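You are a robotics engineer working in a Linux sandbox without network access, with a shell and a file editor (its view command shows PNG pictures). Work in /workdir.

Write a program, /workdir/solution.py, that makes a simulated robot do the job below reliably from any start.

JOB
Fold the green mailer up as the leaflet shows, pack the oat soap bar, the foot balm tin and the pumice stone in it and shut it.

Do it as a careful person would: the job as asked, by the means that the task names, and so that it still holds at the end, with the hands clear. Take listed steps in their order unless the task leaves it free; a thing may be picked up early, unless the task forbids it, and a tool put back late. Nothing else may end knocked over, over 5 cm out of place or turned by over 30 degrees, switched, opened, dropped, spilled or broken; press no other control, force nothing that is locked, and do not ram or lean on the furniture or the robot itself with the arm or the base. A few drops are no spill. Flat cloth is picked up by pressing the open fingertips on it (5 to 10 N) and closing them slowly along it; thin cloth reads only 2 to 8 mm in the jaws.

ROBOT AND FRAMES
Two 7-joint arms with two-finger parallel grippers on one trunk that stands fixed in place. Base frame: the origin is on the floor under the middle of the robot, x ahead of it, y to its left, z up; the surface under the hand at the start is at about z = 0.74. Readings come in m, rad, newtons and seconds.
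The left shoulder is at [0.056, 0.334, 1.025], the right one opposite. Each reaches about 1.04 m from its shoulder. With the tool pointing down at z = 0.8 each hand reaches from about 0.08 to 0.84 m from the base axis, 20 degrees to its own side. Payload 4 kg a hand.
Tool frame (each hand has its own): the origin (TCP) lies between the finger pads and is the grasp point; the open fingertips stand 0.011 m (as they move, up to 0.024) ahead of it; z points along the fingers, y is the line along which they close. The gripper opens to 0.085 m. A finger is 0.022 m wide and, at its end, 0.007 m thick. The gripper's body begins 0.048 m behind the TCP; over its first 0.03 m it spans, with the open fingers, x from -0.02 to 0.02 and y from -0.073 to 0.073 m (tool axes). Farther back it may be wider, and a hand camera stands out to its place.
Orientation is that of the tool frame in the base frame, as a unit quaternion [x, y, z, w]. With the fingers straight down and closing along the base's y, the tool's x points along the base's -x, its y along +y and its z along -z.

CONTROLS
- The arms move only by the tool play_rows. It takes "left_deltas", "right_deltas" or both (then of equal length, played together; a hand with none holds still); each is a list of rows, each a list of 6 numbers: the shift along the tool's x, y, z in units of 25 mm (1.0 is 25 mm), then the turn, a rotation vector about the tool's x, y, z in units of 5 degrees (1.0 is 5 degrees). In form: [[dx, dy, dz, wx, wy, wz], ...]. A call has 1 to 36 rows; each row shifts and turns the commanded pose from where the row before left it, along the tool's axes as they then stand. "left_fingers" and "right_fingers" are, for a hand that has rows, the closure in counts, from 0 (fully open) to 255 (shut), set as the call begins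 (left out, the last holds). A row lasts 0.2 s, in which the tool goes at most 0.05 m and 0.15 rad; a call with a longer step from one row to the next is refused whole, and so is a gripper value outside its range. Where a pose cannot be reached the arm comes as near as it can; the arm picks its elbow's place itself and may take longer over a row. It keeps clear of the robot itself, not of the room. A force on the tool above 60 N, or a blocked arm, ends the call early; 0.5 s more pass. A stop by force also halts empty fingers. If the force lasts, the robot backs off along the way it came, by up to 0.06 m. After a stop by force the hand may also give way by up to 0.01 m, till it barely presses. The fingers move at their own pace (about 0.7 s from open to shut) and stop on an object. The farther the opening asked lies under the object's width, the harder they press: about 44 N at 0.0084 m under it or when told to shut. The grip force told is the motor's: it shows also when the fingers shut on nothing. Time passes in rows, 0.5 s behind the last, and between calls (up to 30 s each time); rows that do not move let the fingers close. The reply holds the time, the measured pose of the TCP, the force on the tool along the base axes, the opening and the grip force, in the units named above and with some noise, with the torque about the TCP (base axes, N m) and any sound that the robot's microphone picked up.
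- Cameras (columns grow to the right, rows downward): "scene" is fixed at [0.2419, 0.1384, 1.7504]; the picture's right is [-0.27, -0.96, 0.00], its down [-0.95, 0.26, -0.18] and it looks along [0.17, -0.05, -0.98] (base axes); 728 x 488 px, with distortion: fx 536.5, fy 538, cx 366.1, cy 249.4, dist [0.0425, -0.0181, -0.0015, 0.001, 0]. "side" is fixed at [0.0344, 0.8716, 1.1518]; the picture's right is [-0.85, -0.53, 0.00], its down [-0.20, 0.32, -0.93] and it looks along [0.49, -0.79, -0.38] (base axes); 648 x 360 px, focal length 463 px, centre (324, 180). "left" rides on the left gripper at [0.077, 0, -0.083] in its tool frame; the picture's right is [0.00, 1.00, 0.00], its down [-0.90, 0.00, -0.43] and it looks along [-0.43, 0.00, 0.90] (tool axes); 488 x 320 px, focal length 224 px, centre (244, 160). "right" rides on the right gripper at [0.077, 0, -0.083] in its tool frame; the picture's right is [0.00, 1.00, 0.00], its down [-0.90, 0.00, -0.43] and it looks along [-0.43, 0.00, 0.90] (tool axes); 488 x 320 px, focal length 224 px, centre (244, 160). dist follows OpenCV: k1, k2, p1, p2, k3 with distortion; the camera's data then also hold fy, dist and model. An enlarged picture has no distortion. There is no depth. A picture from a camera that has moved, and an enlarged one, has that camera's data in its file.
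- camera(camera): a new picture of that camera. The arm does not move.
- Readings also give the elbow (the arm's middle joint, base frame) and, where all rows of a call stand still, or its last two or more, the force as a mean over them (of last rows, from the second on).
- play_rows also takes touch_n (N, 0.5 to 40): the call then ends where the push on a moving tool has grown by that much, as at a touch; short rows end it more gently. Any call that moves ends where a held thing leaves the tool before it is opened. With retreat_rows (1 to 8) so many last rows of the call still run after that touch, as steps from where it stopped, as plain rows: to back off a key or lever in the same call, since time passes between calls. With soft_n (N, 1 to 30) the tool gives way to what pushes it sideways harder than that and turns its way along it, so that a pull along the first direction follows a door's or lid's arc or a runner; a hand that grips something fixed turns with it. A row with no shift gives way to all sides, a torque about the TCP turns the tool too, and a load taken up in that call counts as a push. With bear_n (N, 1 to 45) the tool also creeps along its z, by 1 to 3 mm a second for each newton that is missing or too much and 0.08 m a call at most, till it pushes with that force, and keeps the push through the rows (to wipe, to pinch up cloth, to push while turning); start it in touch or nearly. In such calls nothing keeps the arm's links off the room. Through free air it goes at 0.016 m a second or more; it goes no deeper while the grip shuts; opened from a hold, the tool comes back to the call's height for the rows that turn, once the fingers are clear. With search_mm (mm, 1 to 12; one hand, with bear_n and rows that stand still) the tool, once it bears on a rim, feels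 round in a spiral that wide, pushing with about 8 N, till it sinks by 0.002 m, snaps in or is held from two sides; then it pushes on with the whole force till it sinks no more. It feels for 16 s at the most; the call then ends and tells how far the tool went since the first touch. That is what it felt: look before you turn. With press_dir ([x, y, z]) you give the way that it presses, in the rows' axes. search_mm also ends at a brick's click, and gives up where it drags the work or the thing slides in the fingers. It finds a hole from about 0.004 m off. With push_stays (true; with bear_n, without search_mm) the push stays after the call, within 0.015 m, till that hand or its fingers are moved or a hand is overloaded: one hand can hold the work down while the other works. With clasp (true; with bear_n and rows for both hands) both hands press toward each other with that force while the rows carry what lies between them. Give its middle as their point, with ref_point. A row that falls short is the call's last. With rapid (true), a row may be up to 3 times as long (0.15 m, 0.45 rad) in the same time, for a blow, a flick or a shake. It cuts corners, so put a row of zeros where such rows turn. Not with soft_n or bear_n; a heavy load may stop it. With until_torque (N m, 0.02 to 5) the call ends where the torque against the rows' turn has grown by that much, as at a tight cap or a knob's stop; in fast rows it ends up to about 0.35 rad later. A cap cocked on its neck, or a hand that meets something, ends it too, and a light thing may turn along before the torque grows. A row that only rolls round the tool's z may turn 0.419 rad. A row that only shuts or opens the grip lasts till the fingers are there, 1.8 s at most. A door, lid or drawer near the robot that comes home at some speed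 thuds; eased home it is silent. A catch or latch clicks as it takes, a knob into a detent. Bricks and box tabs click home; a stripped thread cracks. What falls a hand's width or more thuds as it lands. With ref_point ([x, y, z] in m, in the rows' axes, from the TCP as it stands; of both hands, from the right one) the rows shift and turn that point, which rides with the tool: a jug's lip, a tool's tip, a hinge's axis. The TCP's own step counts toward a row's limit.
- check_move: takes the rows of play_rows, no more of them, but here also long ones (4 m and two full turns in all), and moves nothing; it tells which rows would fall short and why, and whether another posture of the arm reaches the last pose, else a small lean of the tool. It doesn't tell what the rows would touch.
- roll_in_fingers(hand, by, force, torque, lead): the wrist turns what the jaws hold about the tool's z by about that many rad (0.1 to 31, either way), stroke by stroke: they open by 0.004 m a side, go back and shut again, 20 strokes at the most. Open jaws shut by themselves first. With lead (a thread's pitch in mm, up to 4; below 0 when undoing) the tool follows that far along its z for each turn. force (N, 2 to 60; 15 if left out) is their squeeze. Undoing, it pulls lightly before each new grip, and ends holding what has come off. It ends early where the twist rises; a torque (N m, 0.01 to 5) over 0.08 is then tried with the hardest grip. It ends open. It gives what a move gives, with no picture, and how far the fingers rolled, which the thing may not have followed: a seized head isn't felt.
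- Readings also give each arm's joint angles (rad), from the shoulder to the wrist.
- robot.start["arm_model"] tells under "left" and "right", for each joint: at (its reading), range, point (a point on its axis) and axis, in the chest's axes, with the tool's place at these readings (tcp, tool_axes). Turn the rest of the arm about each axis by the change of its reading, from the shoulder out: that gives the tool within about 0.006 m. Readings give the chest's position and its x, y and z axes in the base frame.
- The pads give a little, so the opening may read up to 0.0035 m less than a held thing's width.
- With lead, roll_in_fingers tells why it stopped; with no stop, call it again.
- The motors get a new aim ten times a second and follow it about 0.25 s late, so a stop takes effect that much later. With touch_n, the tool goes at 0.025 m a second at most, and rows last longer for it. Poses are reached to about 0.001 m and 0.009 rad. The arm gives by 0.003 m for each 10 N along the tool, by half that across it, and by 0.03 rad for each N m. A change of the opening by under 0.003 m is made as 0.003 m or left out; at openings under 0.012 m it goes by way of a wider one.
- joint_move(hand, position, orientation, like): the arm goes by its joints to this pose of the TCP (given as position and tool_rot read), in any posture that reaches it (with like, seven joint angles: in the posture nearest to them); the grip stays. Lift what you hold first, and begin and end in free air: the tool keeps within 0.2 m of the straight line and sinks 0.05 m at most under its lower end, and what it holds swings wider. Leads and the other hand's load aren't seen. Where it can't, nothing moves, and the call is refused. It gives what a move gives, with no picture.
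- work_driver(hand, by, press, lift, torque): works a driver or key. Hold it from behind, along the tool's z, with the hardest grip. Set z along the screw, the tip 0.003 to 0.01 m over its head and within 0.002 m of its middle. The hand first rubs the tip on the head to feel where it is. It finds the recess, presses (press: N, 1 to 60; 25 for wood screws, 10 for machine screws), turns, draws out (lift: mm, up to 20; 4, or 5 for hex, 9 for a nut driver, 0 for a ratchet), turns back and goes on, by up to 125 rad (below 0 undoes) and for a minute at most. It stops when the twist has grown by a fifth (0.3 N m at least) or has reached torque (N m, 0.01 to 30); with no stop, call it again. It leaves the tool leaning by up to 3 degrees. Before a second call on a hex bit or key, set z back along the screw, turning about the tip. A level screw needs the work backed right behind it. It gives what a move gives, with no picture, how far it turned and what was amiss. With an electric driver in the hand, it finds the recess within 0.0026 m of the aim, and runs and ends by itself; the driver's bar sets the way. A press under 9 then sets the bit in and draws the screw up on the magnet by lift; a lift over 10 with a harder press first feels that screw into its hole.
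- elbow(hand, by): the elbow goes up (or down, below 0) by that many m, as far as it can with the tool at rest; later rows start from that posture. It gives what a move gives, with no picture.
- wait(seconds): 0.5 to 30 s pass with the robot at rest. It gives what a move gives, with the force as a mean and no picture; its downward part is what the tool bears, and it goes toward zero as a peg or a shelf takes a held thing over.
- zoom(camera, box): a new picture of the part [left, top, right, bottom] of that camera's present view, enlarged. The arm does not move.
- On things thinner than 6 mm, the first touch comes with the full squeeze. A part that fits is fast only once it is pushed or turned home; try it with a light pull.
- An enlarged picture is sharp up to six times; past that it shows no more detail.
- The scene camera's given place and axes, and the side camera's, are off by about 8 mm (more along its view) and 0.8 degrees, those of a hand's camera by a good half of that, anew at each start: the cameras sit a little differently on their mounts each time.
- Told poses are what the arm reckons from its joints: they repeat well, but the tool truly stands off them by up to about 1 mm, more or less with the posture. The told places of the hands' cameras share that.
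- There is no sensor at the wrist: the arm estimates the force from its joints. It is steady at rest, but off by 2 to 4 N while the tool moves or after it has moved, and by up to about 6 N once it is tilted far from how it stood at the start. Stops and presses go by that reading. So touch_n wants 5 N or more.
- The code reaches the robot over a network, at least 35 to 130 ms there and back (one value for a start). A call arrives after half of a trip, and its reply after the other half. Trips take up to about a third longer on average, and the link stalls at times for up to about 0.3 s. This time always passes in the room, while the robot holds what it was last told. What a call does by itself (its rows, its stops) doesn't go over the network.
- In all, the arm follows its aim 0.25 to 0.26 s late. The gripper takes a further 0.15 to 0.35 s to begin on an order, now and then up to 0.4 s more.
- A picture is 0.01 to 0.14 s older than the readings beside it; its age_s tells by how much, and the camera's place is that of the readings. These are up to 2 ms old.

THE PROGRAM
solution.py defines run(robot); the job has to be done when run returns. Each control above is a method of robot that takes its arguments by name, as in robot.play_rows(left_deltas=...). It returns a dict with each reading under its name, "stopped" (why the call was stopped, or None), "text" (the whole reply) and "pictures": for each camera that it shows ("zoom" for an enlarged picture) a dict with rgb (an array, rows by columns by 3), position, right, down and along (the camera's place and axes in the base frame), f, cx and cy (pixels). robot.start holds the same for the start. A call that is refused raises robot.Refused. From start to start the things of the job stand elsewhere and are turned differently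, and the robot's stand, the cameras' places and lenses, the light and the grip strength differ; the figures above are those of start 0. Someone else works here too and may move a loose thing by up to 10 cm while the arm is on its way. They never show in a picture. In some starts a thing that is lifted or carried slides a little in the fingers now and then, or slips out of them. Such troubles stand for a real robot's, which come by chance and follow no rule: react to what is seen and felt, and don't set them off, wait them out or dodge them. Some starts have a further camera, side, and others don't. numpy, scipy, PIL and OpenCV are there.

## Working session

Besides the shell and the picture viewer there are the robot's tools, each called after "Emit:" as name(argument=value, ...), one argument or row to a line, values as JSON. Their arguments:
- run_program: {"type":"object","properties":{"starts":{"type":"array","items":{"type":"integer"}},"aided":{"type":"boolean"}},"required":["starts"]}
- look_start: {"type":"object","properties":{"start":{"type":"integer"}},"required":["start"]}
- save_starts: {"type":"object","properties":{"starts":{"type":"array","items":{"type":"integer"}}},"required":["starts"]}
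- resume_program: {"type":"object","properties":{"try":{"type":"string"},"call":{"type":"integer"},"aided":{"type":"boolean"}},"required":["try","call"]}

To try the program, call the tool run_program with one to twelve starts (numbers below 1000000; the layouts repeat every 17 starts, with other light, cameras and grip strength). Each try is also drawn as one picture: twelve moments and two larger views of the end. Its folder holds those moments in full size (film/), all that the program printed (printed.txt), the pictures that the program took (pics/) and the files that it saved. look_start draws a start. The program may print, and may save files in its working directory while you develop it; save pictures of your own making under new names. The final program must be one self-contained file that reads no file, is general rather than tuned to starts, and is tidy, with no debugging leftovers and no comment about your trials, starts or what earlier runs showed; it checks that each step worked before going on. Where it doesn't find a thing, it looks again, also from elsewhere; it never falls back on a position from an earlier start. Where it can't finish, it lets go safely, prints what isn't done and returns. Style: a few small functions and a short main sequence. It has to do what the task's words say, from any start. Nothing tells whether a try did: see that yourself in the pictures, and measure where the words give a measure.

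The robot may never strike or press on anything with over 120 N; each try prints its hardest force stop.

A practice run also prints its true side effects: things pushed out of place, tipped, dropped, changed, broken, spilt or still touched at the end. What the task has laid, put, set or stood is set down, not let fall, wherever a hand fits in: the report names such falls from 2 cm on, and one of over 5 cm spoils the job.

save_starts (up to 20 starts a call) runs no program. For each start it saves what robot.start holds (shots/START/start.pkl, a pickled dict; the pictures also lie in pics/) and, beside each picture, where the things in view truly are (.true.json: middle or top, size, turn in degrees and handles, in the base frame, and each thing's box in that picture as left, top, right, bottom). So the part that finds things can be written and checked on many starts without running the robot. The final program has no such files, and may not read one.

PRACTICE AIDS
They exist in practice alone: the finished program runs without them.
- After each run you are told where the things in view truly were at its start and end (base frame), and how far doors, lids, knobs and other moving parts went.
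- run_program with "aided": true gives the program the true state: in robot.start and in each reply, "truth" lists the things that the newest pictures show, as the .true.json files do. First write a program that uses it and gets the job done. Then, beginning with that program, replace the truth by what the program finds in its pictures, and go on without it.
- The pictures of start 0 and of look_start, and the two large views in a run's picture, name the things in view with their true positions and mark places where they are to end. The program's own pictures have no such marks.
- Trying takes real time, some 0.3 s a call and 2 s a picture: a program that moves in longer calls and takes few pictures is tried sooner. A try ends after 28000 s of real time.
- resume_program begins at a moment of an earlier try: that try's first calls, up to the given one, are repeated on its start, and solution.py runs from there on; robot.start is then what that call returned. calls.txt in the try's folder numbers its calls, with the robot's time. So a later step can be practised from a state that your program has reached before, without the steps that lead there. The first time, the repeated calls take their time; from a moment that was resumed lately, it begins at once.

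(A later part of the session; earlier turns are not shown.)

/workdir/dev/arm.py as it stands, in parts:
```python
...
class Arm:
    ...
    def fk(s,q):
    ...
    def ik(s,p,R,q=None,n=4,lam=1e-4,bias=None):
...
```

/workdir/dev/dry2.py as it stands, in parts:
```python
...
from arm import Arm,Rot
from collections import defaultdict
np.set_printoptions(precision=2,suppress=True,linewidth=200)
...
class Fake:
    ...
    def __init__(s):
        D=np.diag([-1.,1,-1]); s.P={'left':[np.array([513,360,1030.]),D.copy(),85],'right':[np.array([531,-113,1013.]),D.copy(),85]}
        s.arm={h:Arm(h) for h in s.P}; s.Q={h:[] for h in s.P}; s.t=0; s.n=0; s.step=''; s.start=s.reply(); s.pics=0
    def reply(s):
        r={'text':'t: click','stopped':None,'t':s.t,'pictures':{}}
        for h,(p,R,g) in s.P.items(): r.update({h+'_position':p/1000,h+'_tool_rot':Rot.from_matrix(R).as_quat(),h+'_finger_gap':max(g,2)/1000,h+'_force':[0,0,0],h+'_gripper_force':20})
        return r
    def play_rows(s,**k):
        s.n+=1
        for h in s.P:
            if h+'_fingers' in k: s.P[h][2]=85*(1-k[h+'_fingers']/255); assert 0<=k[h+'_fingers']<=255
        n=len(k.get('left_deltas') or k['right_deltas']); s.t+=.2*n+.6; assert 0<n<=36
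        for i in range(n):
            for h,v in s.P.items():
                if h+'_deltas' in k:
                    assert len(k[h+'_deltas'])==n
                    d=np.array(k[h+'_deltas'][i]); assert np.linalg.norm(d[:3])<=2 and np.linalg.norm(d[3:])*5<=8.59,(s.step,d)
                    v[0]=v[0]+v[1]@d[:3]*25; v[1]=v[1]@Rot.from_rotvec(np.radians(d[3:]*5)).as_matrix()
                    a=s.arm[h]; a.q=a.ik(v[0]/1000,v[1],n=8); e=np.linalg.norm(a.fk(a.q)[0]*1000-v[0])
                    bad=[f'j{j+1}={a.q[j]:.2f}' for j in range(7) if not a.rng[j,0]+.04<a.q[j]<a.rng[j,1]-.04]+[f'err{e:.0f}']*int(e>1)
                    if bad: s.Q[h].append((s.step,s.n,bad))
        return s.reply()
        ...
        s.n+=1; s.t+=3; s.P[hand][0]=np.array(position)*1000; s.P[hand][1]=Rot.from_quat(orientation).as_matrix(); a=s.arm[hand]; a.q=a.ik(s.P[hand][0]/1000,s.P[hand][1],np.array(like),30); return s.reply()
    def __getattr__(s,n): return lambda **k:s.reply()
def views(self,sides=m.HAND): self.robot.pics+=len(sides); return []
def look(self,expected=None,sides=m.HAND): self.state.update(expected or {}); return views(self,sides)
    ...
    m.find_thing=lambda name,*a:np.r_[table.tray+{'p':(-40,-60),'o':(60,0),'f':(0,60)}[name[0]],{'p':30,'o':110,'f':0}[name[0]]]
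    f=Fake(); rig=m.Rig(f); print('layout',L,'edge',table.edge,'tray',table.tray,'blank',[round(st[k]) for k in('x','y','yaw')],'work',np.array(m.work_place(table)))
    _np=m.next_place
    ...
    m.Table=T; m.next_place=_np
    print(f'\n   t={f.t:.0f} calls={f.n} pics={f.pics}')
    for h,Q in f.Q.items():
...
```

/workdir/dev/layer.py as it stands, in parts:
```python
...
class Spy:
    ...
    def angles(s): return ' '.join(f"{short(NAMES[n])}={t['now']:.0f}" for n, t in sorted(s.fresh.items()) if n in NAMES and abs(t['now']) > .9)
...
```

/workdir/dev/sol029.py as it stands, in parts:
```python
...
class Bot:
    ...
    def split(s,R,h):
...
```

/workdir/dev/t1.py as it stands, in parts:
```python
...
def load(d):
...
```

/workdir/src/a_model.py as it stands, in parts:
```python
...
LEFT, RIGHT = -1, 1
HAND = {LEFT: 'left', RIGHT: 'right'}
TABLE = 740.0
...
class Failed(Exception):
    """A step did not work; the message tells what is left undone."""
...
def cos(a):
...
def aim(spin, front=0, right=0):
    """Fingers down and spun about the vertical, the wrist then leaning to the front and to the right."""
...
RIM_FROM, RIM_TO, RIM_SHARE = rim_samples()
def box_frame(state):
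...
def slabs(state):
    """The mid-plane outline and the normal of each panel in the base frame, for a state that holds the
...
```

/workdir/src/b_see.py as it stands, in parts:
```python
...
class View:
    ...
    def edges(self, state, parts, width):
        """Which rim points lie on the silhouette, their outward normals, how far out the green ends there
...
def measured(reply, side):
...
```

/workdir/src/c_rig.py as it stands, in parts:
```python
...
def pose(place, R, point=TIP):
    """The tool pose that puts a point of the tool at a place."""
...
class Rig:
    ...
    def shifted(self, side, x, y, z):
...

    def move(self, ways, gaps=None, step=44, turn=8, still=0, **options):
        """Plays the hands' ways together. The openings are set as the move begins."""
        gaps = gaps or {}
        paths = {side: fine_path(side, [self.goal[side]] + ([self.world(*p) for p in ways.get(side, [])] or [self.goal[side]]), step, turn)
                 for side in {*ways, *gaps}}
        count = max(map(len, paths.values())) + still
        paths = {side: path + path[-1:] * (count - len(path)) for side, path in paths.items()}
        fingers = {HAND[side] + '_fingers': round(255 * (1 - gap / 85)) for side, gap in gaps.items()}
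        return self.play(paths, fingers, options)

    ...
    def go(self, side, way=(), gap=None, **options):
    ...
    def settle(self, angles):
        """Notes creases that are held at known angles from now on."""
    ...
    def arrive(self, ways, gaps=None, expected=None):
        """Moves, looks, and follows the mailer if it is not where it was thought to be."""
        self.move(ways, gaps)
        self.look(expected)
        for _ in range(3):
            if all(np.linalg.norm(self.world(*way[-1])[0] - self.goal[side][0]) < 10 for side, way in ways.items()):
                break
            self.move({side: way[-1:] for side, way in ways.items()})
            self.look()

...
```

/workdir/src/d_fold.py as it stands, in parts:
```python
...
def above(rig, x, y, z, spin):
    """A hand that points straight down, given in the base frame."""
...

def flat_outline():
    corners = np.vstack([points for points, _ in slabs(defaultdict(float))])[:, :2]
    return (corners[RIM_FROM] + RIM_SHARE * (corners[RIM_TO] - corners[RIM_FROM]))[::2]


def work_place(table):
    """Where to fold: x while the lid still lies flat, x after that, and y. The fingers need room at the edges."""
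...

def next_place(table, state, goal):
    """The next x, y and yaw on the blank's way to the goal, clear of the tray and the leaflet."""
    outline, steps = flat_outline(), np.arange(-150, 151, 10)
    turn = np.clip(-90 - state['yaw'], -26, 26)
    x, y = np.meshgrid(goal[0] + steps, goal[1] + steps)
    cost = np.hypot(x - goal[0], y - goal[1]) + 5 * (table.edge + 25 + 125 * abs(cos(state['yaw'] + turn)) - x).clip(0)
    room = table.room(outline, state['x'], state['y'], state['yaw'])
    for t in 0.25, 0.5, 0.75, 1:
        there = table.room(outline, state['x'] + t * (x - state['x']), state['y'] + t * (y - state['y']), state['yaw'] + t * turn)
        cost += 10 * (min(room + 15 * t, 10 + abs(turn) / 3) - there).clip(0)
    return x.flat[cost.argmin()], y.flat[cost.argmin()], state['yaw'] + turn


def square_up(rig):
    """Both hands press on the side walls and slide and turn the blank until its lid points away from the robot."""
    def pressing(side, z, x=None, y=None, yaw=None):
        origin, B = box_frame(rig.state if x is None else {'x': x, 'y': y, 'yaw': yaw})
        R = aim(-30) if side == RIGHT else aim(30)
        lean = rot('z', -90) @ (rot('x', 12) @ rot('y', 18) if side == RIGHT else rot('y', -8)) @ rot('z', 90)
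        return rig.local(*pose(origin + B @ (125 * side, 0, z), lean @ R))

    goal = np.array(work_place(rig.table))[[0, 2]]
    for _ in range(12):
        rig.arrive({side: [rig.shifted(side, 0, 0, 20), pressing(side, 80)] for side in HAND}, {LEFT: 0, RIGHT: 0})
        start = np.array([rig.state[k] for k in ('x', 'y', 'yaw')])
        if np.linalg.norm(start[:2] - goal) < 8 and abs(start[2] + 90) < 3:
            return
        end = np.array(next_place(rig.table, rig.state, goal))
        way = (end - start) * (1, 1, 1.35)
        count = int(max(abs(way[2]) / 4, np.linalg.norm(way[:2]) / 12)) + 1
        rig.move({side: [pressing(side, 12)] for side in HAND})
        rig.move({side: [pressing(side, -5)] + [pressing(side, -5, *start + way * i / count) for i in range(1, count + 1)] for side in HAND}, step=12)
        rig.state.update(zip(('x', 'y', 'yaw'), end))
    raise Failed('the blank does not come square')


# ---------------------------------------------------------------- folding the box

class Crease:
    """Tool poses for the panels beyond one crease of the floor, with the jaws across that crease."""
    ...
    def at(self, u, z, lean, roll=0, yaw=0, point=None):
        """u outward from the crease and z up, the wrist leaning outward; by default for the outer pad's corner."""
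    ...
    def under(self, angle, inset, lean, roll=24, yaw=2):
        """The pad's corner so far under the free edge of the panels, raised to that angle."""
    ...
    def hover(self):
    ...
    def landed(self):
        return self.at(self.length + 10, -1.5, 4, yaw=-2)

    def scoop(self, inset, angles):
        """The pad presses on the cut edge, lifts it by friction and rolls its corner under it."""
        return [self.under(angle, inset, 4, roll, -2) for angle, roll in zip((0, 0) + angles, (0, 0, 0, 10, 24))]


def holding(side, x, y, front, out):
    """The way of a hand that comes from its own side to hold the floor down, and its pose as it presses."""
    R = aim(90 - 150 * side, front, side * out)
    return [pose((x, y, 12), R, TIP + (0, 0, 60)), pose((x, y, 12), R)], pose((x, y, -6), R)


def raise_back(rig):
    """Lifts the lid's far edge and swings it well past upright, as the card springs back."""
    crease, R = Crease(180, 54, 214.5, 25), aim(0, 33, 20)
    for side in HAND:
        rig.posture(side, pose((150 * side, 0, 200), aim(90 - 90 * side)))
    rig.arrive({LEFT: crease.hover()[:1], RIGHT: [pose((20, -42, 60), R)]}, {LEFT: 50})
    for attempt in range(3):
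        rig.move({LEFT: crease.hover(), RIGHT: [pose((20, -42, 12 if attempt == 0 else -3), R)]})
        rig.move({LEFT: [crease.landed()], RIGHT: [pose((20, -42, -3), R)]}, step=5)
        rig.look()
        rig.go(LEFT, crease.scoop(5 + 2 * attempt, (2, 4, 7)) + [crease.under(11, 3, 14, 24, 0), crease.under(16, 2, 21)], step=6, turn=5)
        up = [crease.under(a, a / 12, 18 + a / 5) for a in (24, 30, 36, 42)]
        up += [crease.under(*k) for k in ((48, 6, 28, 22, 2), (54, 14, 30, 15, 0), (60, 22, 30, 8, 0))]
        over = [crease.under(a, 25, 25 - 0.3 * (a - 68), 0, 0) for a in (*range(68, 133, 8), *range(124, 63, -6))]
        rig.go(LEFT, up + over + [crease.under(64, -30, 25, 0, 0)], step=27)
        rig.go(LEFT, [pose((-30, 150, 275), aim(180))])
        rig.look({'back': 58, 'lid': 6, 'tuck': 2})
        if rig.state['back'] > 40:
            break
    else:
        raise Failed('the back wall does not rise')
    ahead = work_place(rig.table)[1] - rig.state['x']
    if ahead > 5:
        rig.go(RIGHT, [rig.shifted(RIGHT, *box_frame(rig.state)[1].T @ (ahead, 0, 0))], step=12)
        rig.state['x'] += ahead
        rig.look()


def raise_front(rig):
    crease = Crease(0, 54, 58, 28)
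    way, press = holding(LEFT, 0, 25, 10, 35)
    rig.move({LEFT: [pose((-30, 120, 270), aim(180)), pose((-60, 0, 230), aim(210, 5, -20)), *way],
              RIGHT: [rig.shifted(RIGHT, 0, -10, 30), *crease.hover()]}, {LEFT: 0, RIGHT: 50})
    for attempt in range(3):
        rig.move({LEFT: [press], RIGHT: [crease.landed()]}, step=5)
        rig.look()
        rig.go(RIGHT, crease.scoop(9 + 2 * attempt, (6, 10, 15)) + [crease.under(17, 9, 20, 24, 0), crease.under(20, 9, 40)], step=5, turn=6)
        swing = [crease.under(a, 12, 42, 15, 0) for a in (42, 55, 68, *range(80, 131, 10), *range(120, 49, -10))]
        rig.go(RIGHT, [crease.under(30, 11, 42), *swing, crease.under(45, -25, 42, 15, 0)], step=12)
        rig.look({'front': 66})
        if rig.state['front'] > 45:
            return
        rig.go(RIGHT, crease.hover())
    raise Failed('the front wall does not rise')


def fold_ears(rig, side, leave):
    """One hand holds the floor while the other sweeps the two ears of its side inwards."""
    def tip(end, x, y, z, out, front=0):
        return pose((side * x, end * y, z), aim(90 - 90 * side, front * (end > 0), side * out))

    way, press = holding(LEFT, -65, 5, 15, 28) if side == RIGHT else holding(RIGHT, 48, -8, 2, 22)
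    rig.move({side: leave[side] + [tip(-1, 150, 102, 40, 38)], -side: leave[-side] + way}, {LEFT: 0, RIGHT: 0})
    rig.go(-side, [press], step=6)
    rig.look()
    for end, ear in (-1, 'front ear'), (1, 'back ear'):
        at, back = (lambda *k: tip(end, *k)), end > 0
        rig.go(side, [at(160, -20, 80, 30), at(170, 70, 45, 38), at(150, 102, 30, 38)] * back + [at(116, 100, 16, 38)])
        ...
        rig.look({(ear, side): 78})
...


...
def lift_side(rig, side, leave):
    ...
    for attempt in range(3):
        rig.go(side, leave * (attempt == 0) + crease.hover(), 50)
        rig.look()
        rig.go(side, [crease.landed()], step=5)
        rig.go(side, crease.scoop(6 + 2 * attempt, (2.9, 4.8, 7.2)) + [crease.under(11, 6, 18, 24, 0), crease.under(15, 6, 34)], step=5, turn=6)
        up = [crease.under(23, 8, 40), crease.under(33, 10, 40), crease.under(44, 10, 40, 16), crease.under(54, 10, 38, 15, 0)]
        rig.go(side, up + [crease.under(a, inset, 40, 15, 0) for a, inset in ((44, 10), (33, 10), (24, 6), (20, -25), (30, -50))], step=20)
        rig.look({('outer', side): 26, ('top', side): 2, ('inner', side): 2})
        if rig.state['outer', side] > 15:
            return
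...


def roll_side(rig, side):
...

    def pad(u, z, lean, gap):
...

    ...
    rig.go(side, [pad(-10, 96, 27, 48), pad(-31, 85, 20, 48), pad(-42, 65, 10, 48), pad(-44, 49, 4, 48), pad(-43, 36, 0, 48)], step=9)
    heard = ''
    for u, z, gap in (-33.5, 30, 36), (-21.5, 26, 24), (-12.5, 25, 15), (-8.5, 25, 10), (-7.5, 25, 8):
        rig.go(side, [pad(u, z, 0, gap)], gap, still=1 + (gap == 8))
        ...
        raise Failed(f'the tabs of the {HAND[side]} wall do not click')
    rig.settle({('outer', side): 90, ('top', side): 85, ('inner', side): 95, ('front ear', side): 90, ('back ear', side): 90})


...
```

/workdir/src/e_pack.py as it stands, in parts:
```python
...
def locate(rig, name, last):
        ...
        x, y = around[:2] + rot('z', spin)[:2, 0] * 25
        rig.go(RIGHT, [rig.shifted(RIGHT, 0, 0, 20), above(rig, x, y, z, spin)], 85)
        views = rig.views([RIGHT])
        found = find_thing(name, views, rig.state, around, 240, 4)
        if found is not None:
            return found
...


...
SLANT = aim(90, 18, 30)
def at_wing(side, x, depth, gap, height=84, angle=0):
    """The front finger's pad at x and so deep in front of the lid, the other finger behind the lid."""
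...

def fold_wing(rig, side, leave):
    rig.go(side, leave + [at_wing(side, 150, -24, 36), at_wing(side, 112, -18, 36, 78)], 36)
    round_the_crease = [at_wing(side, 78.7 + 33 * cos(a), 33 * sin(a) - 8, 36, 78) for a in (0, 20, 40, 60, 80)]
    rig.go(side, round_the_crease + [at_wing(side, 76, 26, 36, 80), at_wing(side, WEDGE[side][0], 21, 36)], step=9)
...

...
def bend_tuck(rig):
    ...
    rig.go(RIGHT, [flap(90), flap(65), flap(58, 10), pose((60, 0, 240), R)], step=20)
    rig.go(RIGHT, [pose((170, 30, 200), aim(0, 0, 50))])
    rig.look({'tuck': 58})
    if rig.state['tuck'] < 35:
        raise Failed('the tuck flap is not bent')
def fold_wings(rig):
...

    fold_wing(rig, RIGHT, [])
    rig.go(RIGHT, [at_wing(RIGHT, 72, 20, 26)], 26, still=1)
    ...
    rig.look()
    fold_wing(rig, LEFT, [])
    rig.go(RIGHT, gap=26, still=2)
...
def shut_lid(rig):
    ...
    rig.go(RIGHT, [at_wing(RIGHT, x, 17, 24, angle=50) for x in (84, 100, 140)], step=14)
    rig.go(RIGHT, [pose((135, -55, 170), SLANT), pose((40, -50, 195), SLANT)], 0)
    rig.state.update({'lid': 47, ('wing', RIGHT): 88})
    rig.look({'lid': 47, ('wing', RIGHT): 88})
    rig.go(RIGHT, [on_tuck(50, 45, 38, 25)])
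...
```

```bash
cd /workdir && python3 -c "import mujoco" 2>&1 | tail -1; cat > dev/joints.py <<'EOF'
import sys,pickle,glob,numpy as np
np.set_printoptions(precision=1,suppress=True,linewidth=200)
for pat in sys.argv[2:]:
 for f in sorted(glob.glob(f'/workdir/runs/{pat}/dump.pkl')):
  d=pickle.load(open(f,'rb')); M=sorted((m['n'],k) for k,m in d['marks'].items())+[(9999,'')]; print(f.split('/')[3])
  for (a,k),(b,_) in zip(M,M[1:]):
    o=''
    for h in 'left','right':
        Q=np.array([r[h+'_joint angles'] for n,_,_,r,_ in d['calls'] if a<n<=b])
        if not len(Q): continue
        lim=np.array([3.05,2.2,3.05,0,3.05,2.04,3.05]); mg=lim-abs(Q); mg[:,3]=np.minimum(Q[:,3]-.03,2.53-Q[:,3]); bad=[f'j{j+1}={Q[mg[:,j].argmin(),j]:.2f}' for j in range(7) if mg[:,j].min()<.25]
        if sys.argv[1]=='all': o+=f' {h[0]} {Q[-1]} '+' '.join(bad)
        elif bad: o+=f' {h[0]} '+' '.join(bad)
    if o: print('  ',k,o)
EOF
python3 dev/joints.py all 031_start1 031_start9 031_start3; grep -E "square_up|LOOK" runs/031_start1/log.txt | head -24 | cut -c1-170
```

```text
031_start1
   survey  l [-1.   1.  -1.7  1.9  1.   1.5  2.5]  r [ 0.4  0.9 -1.1  1.2  0.8  1.4  2.1] 
   square_up  l [-1.2  1.  -1.4  2.   1.   1.2  2. ]  r [ 0.7  0.8 -0.5  1.6  0.7  0.5  1. ] 
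   raise_back  l [-0.6  0.7 -1.1  1.3  0.6  1.5  1.2] j6=2.00 r [ 1.1  1.  -0.4  1.5  1.5  0.7 -0.8] 
   raise_front  l [-1.1  1.1 -0.9  2.   0.3  0.4  0.7]  r [ 0.8  1.4 -1.6  0.9 -1.6 -1.6  3.1] j7=3.06
031_start9
   survey  l [-0.9  1.  -1.6  1.8  1.   1.5  2.6]  r [ 0.4  1.  -1.1  1.1  0.8  1.5  2.2] 
   square_up  l [-1.2  1.  -1.5  2.2  1.   1.1  1.7] j4=2.34 r [ 0.7  0.6 -0.5  1.9  0.8  0.4  0.9] 
   raise_back  l [-0.6  0.7 -1.4  1.4  0.7  1.6  0.9] j6=1.93 r [ 0.9  1.  -0.5  1.7  1.8  0.7 -1.1] 
   raise_front  l [-1.   1.1 -0.9  2.1  0.6  0.3  0.3]  r [ 1.   0.9 -0.6  1.8  1.7  1.  -1. ] 
   fold_right_ears  l [-1.   0.9 -0.8  2.3  0.7  0.1  0.3]  r [ 1.1  0.8  0.6  1.7  1.9 -0.7 -1.1] 
   fold_left_ears  l [-1.4  1.1 -1.4  2.1  0.9  0.8  1.1]  r [ 1.2  1.   0.7  1.4  1.9 -0.9 -2.5] 
   stand_walls  l [-1.1  0.8 -1.1  2.3  1.3  0.4  0.5] j4=2.29 r [ 1.7  0.8  0.7  1.8  3.  -0.3 -0.9] j5=2.98
031_start3
   survey  l [-0.7  1.  -1.6  1.6  1.   1.5  2.6]  r [ 0.3  1.  -1.   1.1  0.8  1.5  2.3] 
   square_up  l [-0.9  1.  -1.4  2.   1.   1.1  1.8]  r [ 0.4  0.7 -0.7  1.8  0.8  0.5  1.1] 
   raise_back  l [-0.2  0.7 -0.7  1.1  0.4  1.5  1.1] j6=2.05 r [ 0.5  1.1 -0.9  1.7  2.   0.9 -0.8] 
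   raise_front  l [-0.7  1.  -0.7  1.9 -0.2  0.3  0.9]  r [ 0.6  1.  -0.9  1.9  2.   1.1 -0.9] 
   fold_right_ears  l [-0.8  0.9 -0.7  2.1 -0.1  0.1  0.9]  r [-0.   1.1 -1.2  1.5  1.1  0.8  0.4] 
   fold_left_ears  l [-0.9  0.7 -0.7  2.  -0.1  0.5  1.9]  r [ 0.3  1.2 -1.   1.2  0.8  0.8 -0.5] 
   stand_walls  l [-0.5  0.6 -0.5  2.1  0.1  0.2  1.5]  r [ 0.6  1.1 -0.8  1.5  1.7  1.1  1.2] 
   roll_left_wall  l [-1.2  0.8 -0.6  1.9  2.7 -0.8  0.9] j5=2.84 r [ 0.6  1.1 -0.8  1.5  1.7  1.1  1.2] 
== square_up
[15] 22s square_up:628 |l [-125,-1,80] F[0,0,1] g0/20 |r [125,-1,80] F[1,1,0] g0/20 | box 368,275,-120 
   LOOK[17] err 1.0,-0.3,-0.1 q1.00 0.2s 
[18] 23s square_up:635 |l [-125,0,12] F[0,0,0] g0/20 |r [125,-1,12] F[1,1,2] g0/19 | box 368,275,-120 
[19] 28s square_up:636 |l [-180,-69,3] F[-2,2,19] g0/14 |r [27,67,2] F[7,-1,14] g0/19 | box 391,322,-100 
[20] 29s square_up:628 |l [-125,0,81] F[-1,0,0] g0/20 |r [125,0,79] F[0,2,1] g0/19 | box 391,321,-100 
   LOOK[22] err 0.7,-1.0,0.1 q0.98 0.2s 
[23] 30s square_up:628 |l [-125,0,80] F[1,-1,0] g0/20 |r [125,1,79] F[0,2,1] g0/19 | box 391,321,-100 
   LOOK[25] err 0.7,-0.8,0.2 q1.00 0.1s 
[26] 32s square_up:635 |l [-125,-1,12] F[0,0,0] g0/19 |r [124,-1,11] F[1,1,1] g0/19 | box 391,321,-100 
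[27] 34s square_up:636 |l [-126,-8,3] F[-4,7,16] g0/14 |r [117,39,2] F[2,-5,13] g0/19 | box 400,321,-93 
[28] 35s square_up:628 |l [-125,0,80] F[-1,-1,1] g0/20 |r [125,-1,79] F[1,2,1] g0/19 | box 400,320,-92 
   LOOK[30] err 1.7,-1.7,-0.1 q1.00 0.1s 
[31] 36s square_up:628 |l [-125,0,80] F[-1,0,0] g0/20 |r [125,0,79] F[1,1,1] g0/19 | box 400,320,-92 
   LOOK[33] err 1.1,-1.4,-0.1 q1.00 0.2s 
   LOOK[38] err 0.9,-1.7,0.0 q0.99 0.2s 
   LOOK[42] err 1.0,-1.0,0.0 q0.82 0.2s 
   LOOK[48] err 0.2,-1.5,-0.6 q0.99 0.3s back=54/55 lid=3/3 tuck=2/2
   LOOK[51] err 0.6,-1.6,0.0 q1.00 0.2s back=51/52 lid=2/3 tuck=2/1
   LOOK[55] err 1.7,-0.5,0.1 q0.95 0.1s back=50/52 lid=2/2 tuck=2/1
   LOOK[59] err 1.0,-1.6,0.5 q1.00 0.2s back=50/52 front=0/0 lid=4/2 tuck=-0/1
   LOOK[63] err 2.1,0.1,0.2 q0.93 0.2s back=50/52 front=-1/0 lid=4/2 tuck=-0/1
   LOOK[67] err 1.3,-1.4,-0.1 q1.00 0.4s back=50/51 front=-0/0 lid=4/2 tuck=-1/1
   LOOK[71] err 1.9,0.3,-0.4 q0.95 0.1s back=50/51 front=-0/0 lid=4/2 tuck=-1/1
```

```bash
cd /workdir && cat > dev/swivel.py <<'EOF'
import sys,pickle,glob,numpy as np
from scipy.spatial.transform import Rotation as Rot
def swivel(h,E,p,R):
    s=1 if h=='left' else -1; S=np.array([56,334*s,1025.]); W=p-309.5*R[:,2]; n=(W-S)/np.linalg.norm(W-S)
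    up=np.array([0,0,1.])-n[2]*n; up/=np.linalg.norm(up); out=np.cross(up,n)*s
    return np.degrees(np.arctan2((E-S)@out,(E-S)@up))
if __name__=='__main__':
  for pat in sys.argv[2:]:
   for f in sorted(glob.glob(f'/workdir/runs/{pat}/dump.pkl')):
    d=pickle.load(open(f,'rb')); h=sys.argv[1]; M={m['n']+1:k for k,m in d['marks'].items()}; o=f.split('/')[3]
    for n,name,k,r,_ in d['calls']:
        if n in M: o+='\n  '+M[n]+':'
        if h+'_deltas' in k or k.get('hand')==h:
            o+=f" {swivel(h,np.array(r[h+'_elbow'])*1000,np.array(r[h+'_position'])*1000,Rot.from_quat(r[h+'_tool_rot']).as_matrix()):.0f}/{r[h+'_joint angles'][5]:.1f}"
    print(o)
EOF
python3 dev/swivel.py right 031_start0 031_start9 031_start1;python3 dev/swivel.py left 031_start0 031_start9
```

```text
031_start0
  survey: 37/1.5 38/1.5 22/1.4 29/1.3 50/1.5
  square_up: 30/0.5 25/0.4 11/0.1 25/0.5
  raise_back: 65/1.6 47/1.1 49/1.1 48/1.1 48/1.1
  raise_front: 61/1.3 61/1.3 49/1.2 48/1.4
  fold_right_ears: 54/0.3 58/0.4 56/1.3 62/0.8 75/0.8 51/1.2 52/0.6
  fold_left_ears: 47/0.6 47/0.6
  stand_walls: 39/1.0 38/1.2 39/1.1 39/1.1
  roll_left_wall:
031_start9
  survey: 37/1.5 38/1.5 22/1.4 29/1.3 51/1.5
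  square_up: 19/0.5 14/0.3 8/0.1 17/0.4 17/0.4 12/0.2 6/0.1 18/0.4
  raise_back: 57/1.5 27/0.9 27/0.9 27/0.9 26/0.7
  raise_front: 47/1.2 46/1.2 27/0.9 25/1.0
  fold_right_ears: 29/-0.1 32/-0.0 -21/-1.1 -5/-0.7 1/-0.8 -49/-1.1 -22/-0.7
  fold_left_ears: -35/-0.9 -34/-0.9
  stand_walls: -28/-0.3 -27/-0.3 -27/-0.3 -27/-0.3
031_start1
  survey: 37/1.5 38/1.5 22/1.4 27/1.2 50/1.4
  square_up: 12/0.4 6/0.2 19/0.4 21/0.6 17/0.5 14/0.3 18/0.4 22/0.6 20/0.5
  raise_back: 51/1.6 21/0.8 19/0.7 19/0.7 19/0.7
  raise_front: 45/1.3 44/1.3 15/0.7 17/0.9 40/1.2 40/1.2 -1/0.4 3/0.7 33/1.2 32/1.2 -23/-0.2 18/-0.9 86/-1.7 87/-1.6 87/-1.6
031_start0
  survey: 70/1.7 70/1.7 36/1.4 40/1.1 70/1.5
  square_up: 60/1.0 57/0.9 58/0.9 59/1.1
  raise_back: 71/1.5 73/1.6 72/1.5 72/1.5 84/1.8 56/1.7 56/2.0 48/1.6
  raise_front: 42/0.2 42/0.2
  fold_right_ears: 33/0.0 33/0.0
  fold_left_ears: 67/0.9 64/0.7 35/0.7 58/0.9 69/1.0 3/0.2 49/0.6
  stand_walls: 44/0.9 40/0.7 38/0.6 34/0.4 29/0.3 25/0.2
  roll_left_wall: 56/1.0 57/1.0 70/0.5 84/1.0 96/1.1 84/0.9 79/0.8 53/1.0 53/1.0 53/0.9 54/0.9 54/0.9 54/0.9 53/0.9
031_start9
  survey: 70/1.7 70/1.7 36/1.4 39/1.1 70/1.5
  square_up: 64/1.2 64/1.1 60/0.9 63/1.1 64/1.1 62/1.0 60/0.9 63/1.1
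  raise_back: 74/1.6 72/1.5 72/1.5 72/1.4 84/1.7 59/1.7 58/1.9 51/1.6
  raise_front: 47/0.3 47/0.3
  fold_right_ears: 36/0.1 36/0.1
  fold_left_ears: 74/1.0 72/0.9 42/0.8 65/1.0 76/1.1 46/0.8 64/0.8
  stand_walls: 56/1.1 54/0.9 52/0.8 49/0.6 46/0.5 43/0.4
```

```bash
cd /workdir && cat > dev/pol.py <<'EOF'
import sys,pickle,numpy as np; sys.path.insert(0,'/workdir/dev')
from arm import Arm,Rot
from swivel import swivel
np.set_printoptions(precision=2,suppress=True,linewidth=200)
for run in '031_start0','031_start9':
  d=pickle.load(open(f'/workdir/runs/{run}/dump.pkl','rb'))
  for h in 'right','left':
    a=Arm(h); prev=None; o=[]
    for n,name,k,r,_ in d['calls']:
        if prev and h+'_deltas' in k and len(k[h+'_deltas'])>5:
            q=np.array(prev[h+'_joint angles']); p,R,_,_=a.fk(q)
            for x in k[h+'_deltas']:
                x=np.array(x)
                for _ in range(4): p=p+R@x[:3]*.025/4; R=R@Rot.from_rotvec(np.radians(x[3:]*5/4)).as_matrix(); q=a.ik(p,R,q,2)
            P=a.fk(q)[3]; s1=swivel(h,P[3]*1000,p*1000,R); q2=np.array(r[h+'_joint angles']); p2,R2,_,P2=a.fk(q2)
            o.append(f"{swivel(h,P2[3]*1000,p2*1000,R2):.0f}/{s1:.0f}")
        prev=r
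    print(run,h,' '.join(o))
EOF
python3 dev/pol.py
```

```text
031_start0 right 22/23 30/29 50/50 30/31 10/11 47/50 61/60 49/49 48/47 53/56 56/56 62/63 75/75 50/52 51/52 47/47 38/39
031_start0 left 36/38 40/39 70/70 59/59 58/58 72/73 84/84 56/73 56/60 42/41 33/34 67/67 35/35 58/58 69/69 3/2 49/45 44/43 40/40 56/58 70/66 84/84 84/84 53/54
031_start9 right 22/23 29/28 50/50 19/29 8/8 6/7 27/41 25/26 47/44 27/27 25/25 29/31 -21/-18 -5/-5 1/2 -49/-45 -22/-22 -35/-35 -28/-26
031_start9 left 36/38 39/38 69/70 64/64 60/61 60/61 72/72 84/84 59/72 58/62 47/46 36/37 74/74 43/43 65/65 76/75 46/50 65/66 56/56 54/53
```

```bash
cd /workdir && cat > dev/ed.py <<'EOF'
def sub(path,*pairs):
    p='/workdir/'+path; s=open(p).read()
    for a,b in zip(pairs[::2],pairs[1::2]):
        assert s.count(a)==1,(s.count(a),a); s=s.replace(a,b)
    open(p,'w').write(s)
def between(path,start,end,new):
    p='/workdir/'+path; s=open(p).read(); assert s.count(start)==1,(s.count(start),start); i=s.index(start); j=s.index(end,i+1) if end else len(s)
    open(p,'w').write(s[:i]+new+s[j:])
EOF
cat > /tmp/e.py <<'EOF'
import sys; sys.path.insert(0,'/workdir/dev')
from ed import *
sub('src/c_rig.py','''    def move(self, ways''','''    def elbow_out(self, side):
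        """Lowers an elbow that has drifted up, where the wrist would come near its straight position."""
        shoulder, (p, R) = np.array([56, -334 * side, 1025]), measured(self.reply, side)
        outward = side * np.cross(p - 310 * R[:, 2] - shoulder, (0, 0, 1))
        upward = side * np.cross(outward, p - 310 * R[:, 2] - shoulder)
        outward, upward = outward / np.linalg.norm(outward), upward / np.linalg.norm(upward)
        out, up = np.array([outward, upward]) @ (1000 * np.array(self.reply[HAND[side] + '_elbow']) - shoulder)
        if 0 < out < 1.2 * up:
            self.reply = self.robot.elbow(hand=HAND[side], by=(np.hypot(out, up) * cos(65) - up) * upward[2] / 1000)

    def move(self, ways''',
'''        self.move(ways, gaps)
        self.look(expected)
''','''        self.move(ways, gaps)
        for side in ways:
            self.elbow_out(side)
        self.look(expected)
''')
between('src/d_fold.py','def flat_outline','def next_place','''def footprint(angles):
    """Box-frame points along those edges of the mailer that lie near the table."""
    corners = np.vstack([points for points, _ in slabs(defaultdict(float, {**angles, 'x': 0, 'y': 0, 'yaw': 0}))])
    rim = (corners[RIM_FROM] + RIM_SHARE * (corners[RIM_TO] - corners[RIM_FROM]))[::2]
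    return rim[rim[:, 2] < TABLE + 30, :2]


def work_places(table):
    """Where to raise the lid and where to fold the rest, with room for the fingers at the edges."""
    x, y = np.meshgrid(np.arange(table.edge + 60, max(410, table.edge + 61), 5), np.arange(215, 400, 5))
    later = np.maximum(table.edge + 145, 445 + 0.4 * (y - 215))
    room = np.minimum(table.room(np.vstack([footprint({}), [(-50, 303), (0, 303)]]), x, y, -90),
                      table.room(np.vstack([footprint({'back': 45}), [(255, -20), (255, 20)]]), later, y, -90))
    best = (2 * y - x + 50 * (5 - room).clip(0)).argmin()
    return (x.flat[best], y.flat[best]), (later.flat[best], y.flat[best])


''')
sub('src/d_fold.py','outline, steps = flat_outline(),','outline, steps = footprint(state),',
'''def square_up(rig):
    """Both hands press on the side walls and slide and turn the blank until its lid points away from the robot."""''',
'''def slide(rig, goal):
    """Both hands press on the side walls and slide and turn the blank until its lid points away from the robot."""''',
'''    goal = np.array(work_place(rig.table))[[0, 2]]
''','',
'''pressing(side, -5)] + [pressing(side, -5, *start''','''pressing(side, -4)] + [pressing(side, -4, *start''',
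'''    raise Failed('the blank does not come square')
''','''    raise Failed('the blank does not come square')


def square_up(rig):
    slide(rig, work_places(rig.table)[0])
''',
'''return self.at(self.length + 10, -1.5, 4, yaw=-2)''','''return self.at(self.length + 10, -1.5, 4, yaw=-8)''',
'''        """The pad presses on the cut edge, lifts it by friction and rolls its corner under it."""
        return [self.under(angle, inset, 4, roll, -2) for angle, roll in zip((0, 0) + angles, (0, 0, 0, 10, 24))]''',
'''        """One corner of the pad presses on the cut edge and lifts it by friction; the other corner swings under it."""
        lift = [self.under(angle, inset - 3, 4, roll, -8) for angle, roll in zip((0, 0) + angles, (0, 0, 0, 10, 24))]
        return lift + [self.under(angles[-1], inset, 4)]''',
'''pose((x, y, 12), R)], pose((x, y, -6), R)''','''pose((x, y, 12), R)], pose((x, y, out / 7 - 7), R)''',
'''    ahead = work_place(rig.table)[1] - rig.state['x']
    if ahead > 5:
        rig.go(RIGHT, [rig.shifted(RIGHT, *box_frame(rig.state)[1].T @ (ahead, 0, 0))], step=12)
        rig.state['x'] += ahead
        rig.look()
''','',
'''        if rig.state['back'] > 40:
            break
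    else:
        raise Failed''','''        if rig.state['back'] > 40:
            return
    raise Failed''',
'''    for attempt in range(3):
        rig.move({LEFT: crease.hover(), RIGHT: [pose((20, -42, 12 if attempt == 0 else -3), R)]})
''','''    for attempt in range(3):
        rig.move({LEFT: crease.hover(), RIGHT: [rig.shifted(RIGHT, 0, 0, 15), pose((20, -42, 12), R)]})
''',
'''[crease.under(11, 3, 14, 24, 0), crease.under(16, 2, 21)]''','''[crease.under(11, 3, 14), crease.under(16, 2, 21)]''',
'''[crease.under(11, 6, 18, 24, 0), crease.under(15, 6, 34)]''','''[crease.under(11, 6, 18), crease.under(15, 6, 34)]''',
'''crease.under(44, 10, 40, 16), crease.under(54, 10, 38, 15, 0)]''','''crease.under(44, 10, 40, 16)] + [crease.under(a, 10, 38, 15, 0) for a in (54, 64)]''',
'''for a, inset in ((44, 10), (33, 10), (24, 6), (20, -25), (30, -50))]''','''for a, inset in ((54, 10), (44, 10), (33, 10), (24, 6), (20, -25), (30, -50))]''',
'''rig.look({('outer', side): 26,''','''rig.look({('outer', side): 28,''',
'''if rig.state['outer', side] > 15:''','''if rig.state['outer', side] + rig.state['top', side] / 2 > 15:''',
)
between('src/d_fold.py','def raise_front','def fold_ears','''def raise_front(rig):
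    crease = Crease(0, 54, 58, 28)
    way, press = holding(LEFT, 10, 25, 10, 35)
    for attempt in range(4):
        slide(rig, work_places(rig.table)[1])
        rig.move({LEFT: [pose((-110, -10, 130), aim(210, 5, -20)), *way], RIGHT: crease.hover()}, {LEFT: 0, RIGHT: 50})
        rig.move({LEFT: [press], RIGHT: [crease.landed()]}, step=5)
        rig.look()
        rig.go(RIGHT, crease.scoop(8 + attempt, (6, 10, 15)) + [crease.under(17, 9, 20), crease.under(20, 9, 40)], step=5, turn=6)
        swing = [crease.under(a, 12, 42, 15, 0) for a in (42, 55, 68, *range(80, 131, 10), *range(120, 49, -10))]
        rig.go(RIGHT, [crease.under(30, 11, 42), *swing, crease.under(45, -25, 42, 15, 0)], step=12)
        rig.look({'front': 60})
        if rig.state['front'] > 45:
            return
        rig.move({LEFT: way[::-1], RIGHT: [rig.shifted(RIGHT, 30, 0, 40)]})
    raise Failed('the front wall does not rise')


''')
sub('src/d_fold.py','''    rig.go(-side, [press], step=6)
    rig.look()
    for end, ear in (-1, 'front ear'), (1, 'back ear'):
''','''    rig.elbow_out(-side)
    rig.go(-side, [press], step=6)
    rig.look()
    for end, ear in (-1, 'front ear'), (1, 'back ear'):
        rig.elbow_out(side)
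''',
'''        rig.go(side, leave * (attempt == 0) + crease.hover(), 50)
        rig.look()
''','''        rig.arrive({side: leave * (attempt == 0) + crease.hover()}, {side: 50})
''')
between('src/d_fold.py',"    heard = ''\n","    rig.settle({('outer', side): 90",'''    rig.go(side, [pad(-33.5, 30, 0, 36)], 36, still=1)
    rig.go(side, [pad(-21.5, 21, 0, 24)], 24, still=1)
    for squeeze in 8, 6, 4:
        heard = ''
        for u, z, gap in (-12.5, 18, 15), (-8.5, 18, 10), (-3.5 - squeeze / 2, 18, squeeze), (-3.5 - squeeze / 2, 13, squeeze):
            rig.go(side, [pad(u, z, 0, gap)], gap, step=10 if z > 15 else 2.5, still=1)
            heard += rig.reply['text']
        if 'click' in heard:
            break
    else:
        raise Failed(f'the tabs of the {HAND[side]} wall do not click')
''')
sub('dev/dry2.py',"h+'_gripper_force':20})","h+'_gripper_force':20,h+'_elbow':s.arm[h].fk(s.arm[h].q)[3][3]})",
"    def __getattr__",'''    def elbow(s,hand,by):
        a=s.arm[hand]; p,R,_,P=a.fk(a.q); z=P[3,2]+by; s.t+=2; s.el+=1
        for _ in range(300):
            _,_,J,P=a.fk(a.q); nv=np.linalg.svd(J)[2][-1]; dz=a.fk(a.q+nv*1e-4)[3][3,2]-P[3,2]
            if P[3,2]<z: break
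            a.q=a.ik(p,R,a.q-nv*.02*np.sign(dz),2)
        return s.reply()
    def __getattr__''',"s.pics=0","s.pics=0",
"s.t=0; s.n=0;","s.t=0; s.n=0; s.el=0;",
"+[f'err{e:.0f}']*int(e>1)","+[f'err{e:.0f}']*int(e>1); sw=swivel(h,a.fk(a.q)[3][3]*1000,v[0],v[1]); bad+=[f'sw={sw:.0f}']*int(sw<15 or sw>100)+[f'w0={a.q[5]:.2f}']*int(a.q[5]<.05)",
"from collections import","from swivel import swivel\nfrom collections import","m.work_place(table)","m.work_places(table)).ravel(","pics={f.pics}","pics={f.pics} elbows={f.el}")
EOF
python3 /tmp/e.py && python3 dev/dry2.py 1 2 3 4 9 12 13
```

```text
layout 1 edge 224.0 tray [412. -32.] blank [368, 275, -120] work [409. 295. 477. 295.]
   -> [429. 315. -94.]   -> [409. 295. -90.]   -> [477. 295. -90.]
   t=342 calls=169 pics=80 elbows=3
   left {'raise_back': 'j6=2.07@22', 'fold_left_ears': 'sw=101@45', 'roll_left_wall': 'sw=102@63', 'hold_lid': 'sw=109@98', 'fold_wings': 'sw=112@151', 'shut_lid': 'sw=130@169 j2=2.17@169'}
   right {'fold_wings': 'sw=103@153 w0=-0.74@156', 'shut_lid': 'w0=-0.03@159 sw=101@158'}
layout 2 edge 224.0 tray [ 436. -132.] blank [328, 174, -98] work [404. 220. 447. 220.]
   -> [404. 220. -90.]   -> [447. 220. -90.]
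   t=336 calls=166 pics=78 elbows=3
   left {'raise_back': 'j6=2.04@19', 'roll_left_wall': 'sw=101@59', 'hold_lid': 'sw=101@95', 'fold_wings': 'sw=104@148', 'shut_lid': 'sw=124@166 j2=2.19@163'}
   right {'fold_wings': 'sw=103@153 w0=-0.03@150', 'shut_lid': 'sw=13@165 w0=0.01@157'}
layout 3 edge 372.0 tray [ 612. -188.] blank [559, 157, -29] work [432. 215. 517. 215.]
   -> [472. 215. -55.]   -> [432. 215. -81.]   -> [432. 215. -90.]   -> [517. 215. -90.]
   t=348 calls=172 pics=82 elbows=3
   left {'raise_back': 'j6=2.09@25', 'roll_left_wall': 'sw=101@65', 'hold_lid': 'sw=103@101', 'fold_wings': 'sw=106@154', 'shut_lid': 'sw=125@172 j2=2.16@169'}
   right {'fold_wings': 'sw=102@159 w0=-0.03@156', 'shut_lid': 'sw=100@160 w0=-0.05@163'}
layout 4 edge 276.0 tray [444. -48.] blank [497, 215, -51] work [406. 290. 475. 290.]
   -> [406. 290. -77.]   -> [406. 290. -90.]   -> [475. 290. -90.]
   t=342 calls=169 pics=80 elbows=3
   left {'raise_back': 'j6=2.07@22', 'fold_left_ears': 'sw=101@45', 'roll_left_wall': 'sw=101@63', 'hold_lid': 'sw=108@98', 'fold_wings': 'sw=111@151', 'shut_lid': 'sw=130@169 j2=2.17@169'}
   right {'fold_wings': 'sw=104@153 w0=-0.73@156', 'shut_lid': 'w0=-0.01@159 sw=100@159'}
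layout 9 edge 228.0 tray [ 468. -116.] blank [390, 303, -108] work [358. 290. 475. 290.]
   -> [358. 290. -90.]   -> [475. 290. -90.]
   t=338 calls=166 pics=78 elbows=3
   left {'raise_back': 'j6=2.07@18', 'fold_left_ears': 'sw=103@42', 'roll_left_wall': 'sw=102@60', 'hold_lid': 'sw=111@95', 'fold_wings': 'sw=114@148', 'shut_lid': 'sw=132@166 j2=2.19@166'}
   right {'fold_wings': 'sw=104@150 w0=-0.73@153', 'shut_lid': 'w0=-0.01@156 sw=100@156'}
layout 12 edge 276.0 tray [ 452. -180.] blank [434, 225, -168] work [406. 215. 445. 215.]
   -> [ 406.  215. -142.]   -> [ 396.  225. -116.]   -> [396. 215. -90.]   -> [406. 215. -90.]   -> [445. 215. -90.]
   t=348 calls=175 pics=84 elbows=3
   left {'raise_back': 'j6=2.04@28', 'roll_left_wall': 'sw=100@68', 'hold_lid': 'sw=100@104', 'fold_wings': 'sw=104@157', 'shut_lid': 'sw=124@175 j2=2.19@172'}
   right {'fold_wings': 'sw=104@162 w0=-0.05@159', 'shut_lid': 'sw=13@174 w0=0.00@166'}
layout 13 edge 320.0 tray [524. -92.] blank [480, 254, -138] work [405. 240. 465. 240.]
   -> [ 405.  240. -112.]   -> [405. 240. -90.]   -> [465. 240. -90.]
   t=342 calls=169 pics=80 elbows=3
   left {'raise_back': 'j6=2.04@22', 'roll_left_wall': 'sw=100@63', 'hold_lid': 'sw=103@98', 'fold_wings': 'sw=107@151', 'shut_lid': 'sw=126@169 j2=2.20@166'}
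   right {'fold_wings': 'sw=103@156 w0=-0.11@153', 'shut_lid': 'sw=14@168 w0=0.05@160'}
```

```bash
cd /workdir && cat > /tmp/e.py <<'EOF'
import sys; sys.path.insert(0,'/workdir/dev')
from ed import *
sub('src/c_rig.py','''    def elbow_out(self, side):
        """Lowers an elbow that has drifted up, where the wrist would come near its straight position."""''','''    def set_elbow(self, side, swivel=65):
        """Swings an elbow that has drifted back to so many degrees outward from straight up."""''',
'''        if 0 < out < 1.2 * up:''','''        if out > 0 and abs(np.degrees(np.arctan2(out, up)) - swivel) > 15:''','cos(65) - up','cos(swivel) - up','self.elbow_out(side)','self.set_elbow(side)')
s=open('/workdir/src/d_fold.py').read().replace('elbow_out','set_elbow'); open('/workdir/src/d_fold.py','w').write(s)
sub('src/e_pack.py','''    rig.go(side, leave + [at_wing(side, 150, -24, 36), at_wing(side, 112, -18, 36, 78)], 36)
''','''    rig.go(side, [at_wing(side, 150, -24, 36)], 36)
    rig.set_elbow(side, 35)
    rig.go(side, [at_wing(side, 112, -18, 36, 78)])
''','def fold_wing(rig, side, leave)','def fold_wing(rig, side)','fold_wing(rig, RIGHT, [])','fold_wing(rig, RIGHT)','fold_wing(rig, LEFT, [])','fold_wing(rig, LEFT)',
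'''aim(0, 0, 50))])
    rig.look({'tuck': 58})''','''aim(0, 0, 50))])
    rig.set_elbow(RIGHT, 45)
    rig.look({'tuck': 58})''',
'''pose((40, -50, 195), SLANT)], 0)
''','''pose((40, -50, 195), SLANT)], 0)
    rig.set_elbow(RIGHT)
''',
'''above(rig, x, y, z, spin)], 85)
''','''above(rig, x, y, z, spin)], 85)
        rig.set_elbow(RIGHT)
''')
sub('dev/dry2.py',"if P[3,2]<z: break","if (P[3,2]-z)*by>0: break","a.q-nv*.02*np.sign(dz)","a.q+nv*.02*np.sign(dz*by)","sw>100","sw>110")
EOF
python3 /tmp/e.py && python3 dev/dry2.py 1 2 3 9 && python3 dev/mk.py dev
```

```text
layout 1 edge 224.0 tray [412. -32.] blank [368, 275, -120] work [409. 295. 477. 295.]
   -> [429. 315. -94.]   -> [409. 295. -90.]   -> [477. 295. -90.]
   t=363 calls=171 pics=80 elbows=13
   left {'raise_back': 'j6=2.07@22', 'fold_left_ears': 'sw=15@46 w0=-0.12@45', 'roll_left_wall': 'j7=3.02@61', 'shut_lid': 'j7=3.39@171'}
   right {'fold_wings': 'j7=3.08@155', 'shut_lid': 'j7=4.60@171 w0=-1.31@171'}
layout 2 edge 224.0 tray [ 436. -132.] blank [328, 174, -98] work [404. 220. 447. 220.]
   -> [404. 220. -90.]   -> [447. 220. -90.]
   t=357 calls=168 pics=78 elbows=13
   left {'raise_back': 'j6=2.04@19', 'fold_left_ears': 'w0=0.02@43 sw=11@43', 'shut_lid': 'j7=3.40@168'}
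   right {'fold_wings': 'j7=3.22@152', 'shut_lid': 'j7=4.51@168 w0=-1.33@168'}
layout 3 edge 372.0 tray [ 612. -188.] blank [559, 157, -29] work [432. 215. 517. 215.]
   -> [472. 215. -55.]   -> [432. 215. -81.]   -> [432. 215. -90.]   -> [517. 215. -90.]
   t=367 calls=174 pics=82 elbows=12
   left {'raise_back': 'j6=2.09@25', 'fold_left_ears': 'w0=-0.00@48 sw=12@49', 'shut_lid': 'j7=3.38@174'}
   right {'fold_wings': 'j7=4.26@161 w0=-0.70@161 sw=110@158', 'shut_lid': 'j7=4.73@174 w0=-1.28@174'}
layout 9 edge 228.0 tray [ 468. -116.] blank [390, 303, -108] work [358. 290. 475. 290.]
   -> [358. 290. -90.]   -> [475. 290. -90.]
   t=355 calls=168 pics=78 elbows=11
   left {'raise_back': 'j6=2.07@18', 'fold_left_ears': 'sw=14@43 w0=0.04@42', 'roll_left_wall': 'j7=3.01@58', 'shut_lid': 'j7=3.40@168'}
   right {'fold_wings': 'j7=3.08@152', 'shut_lid': 'j7=4.59@168 w0=-1.31@168'}
```

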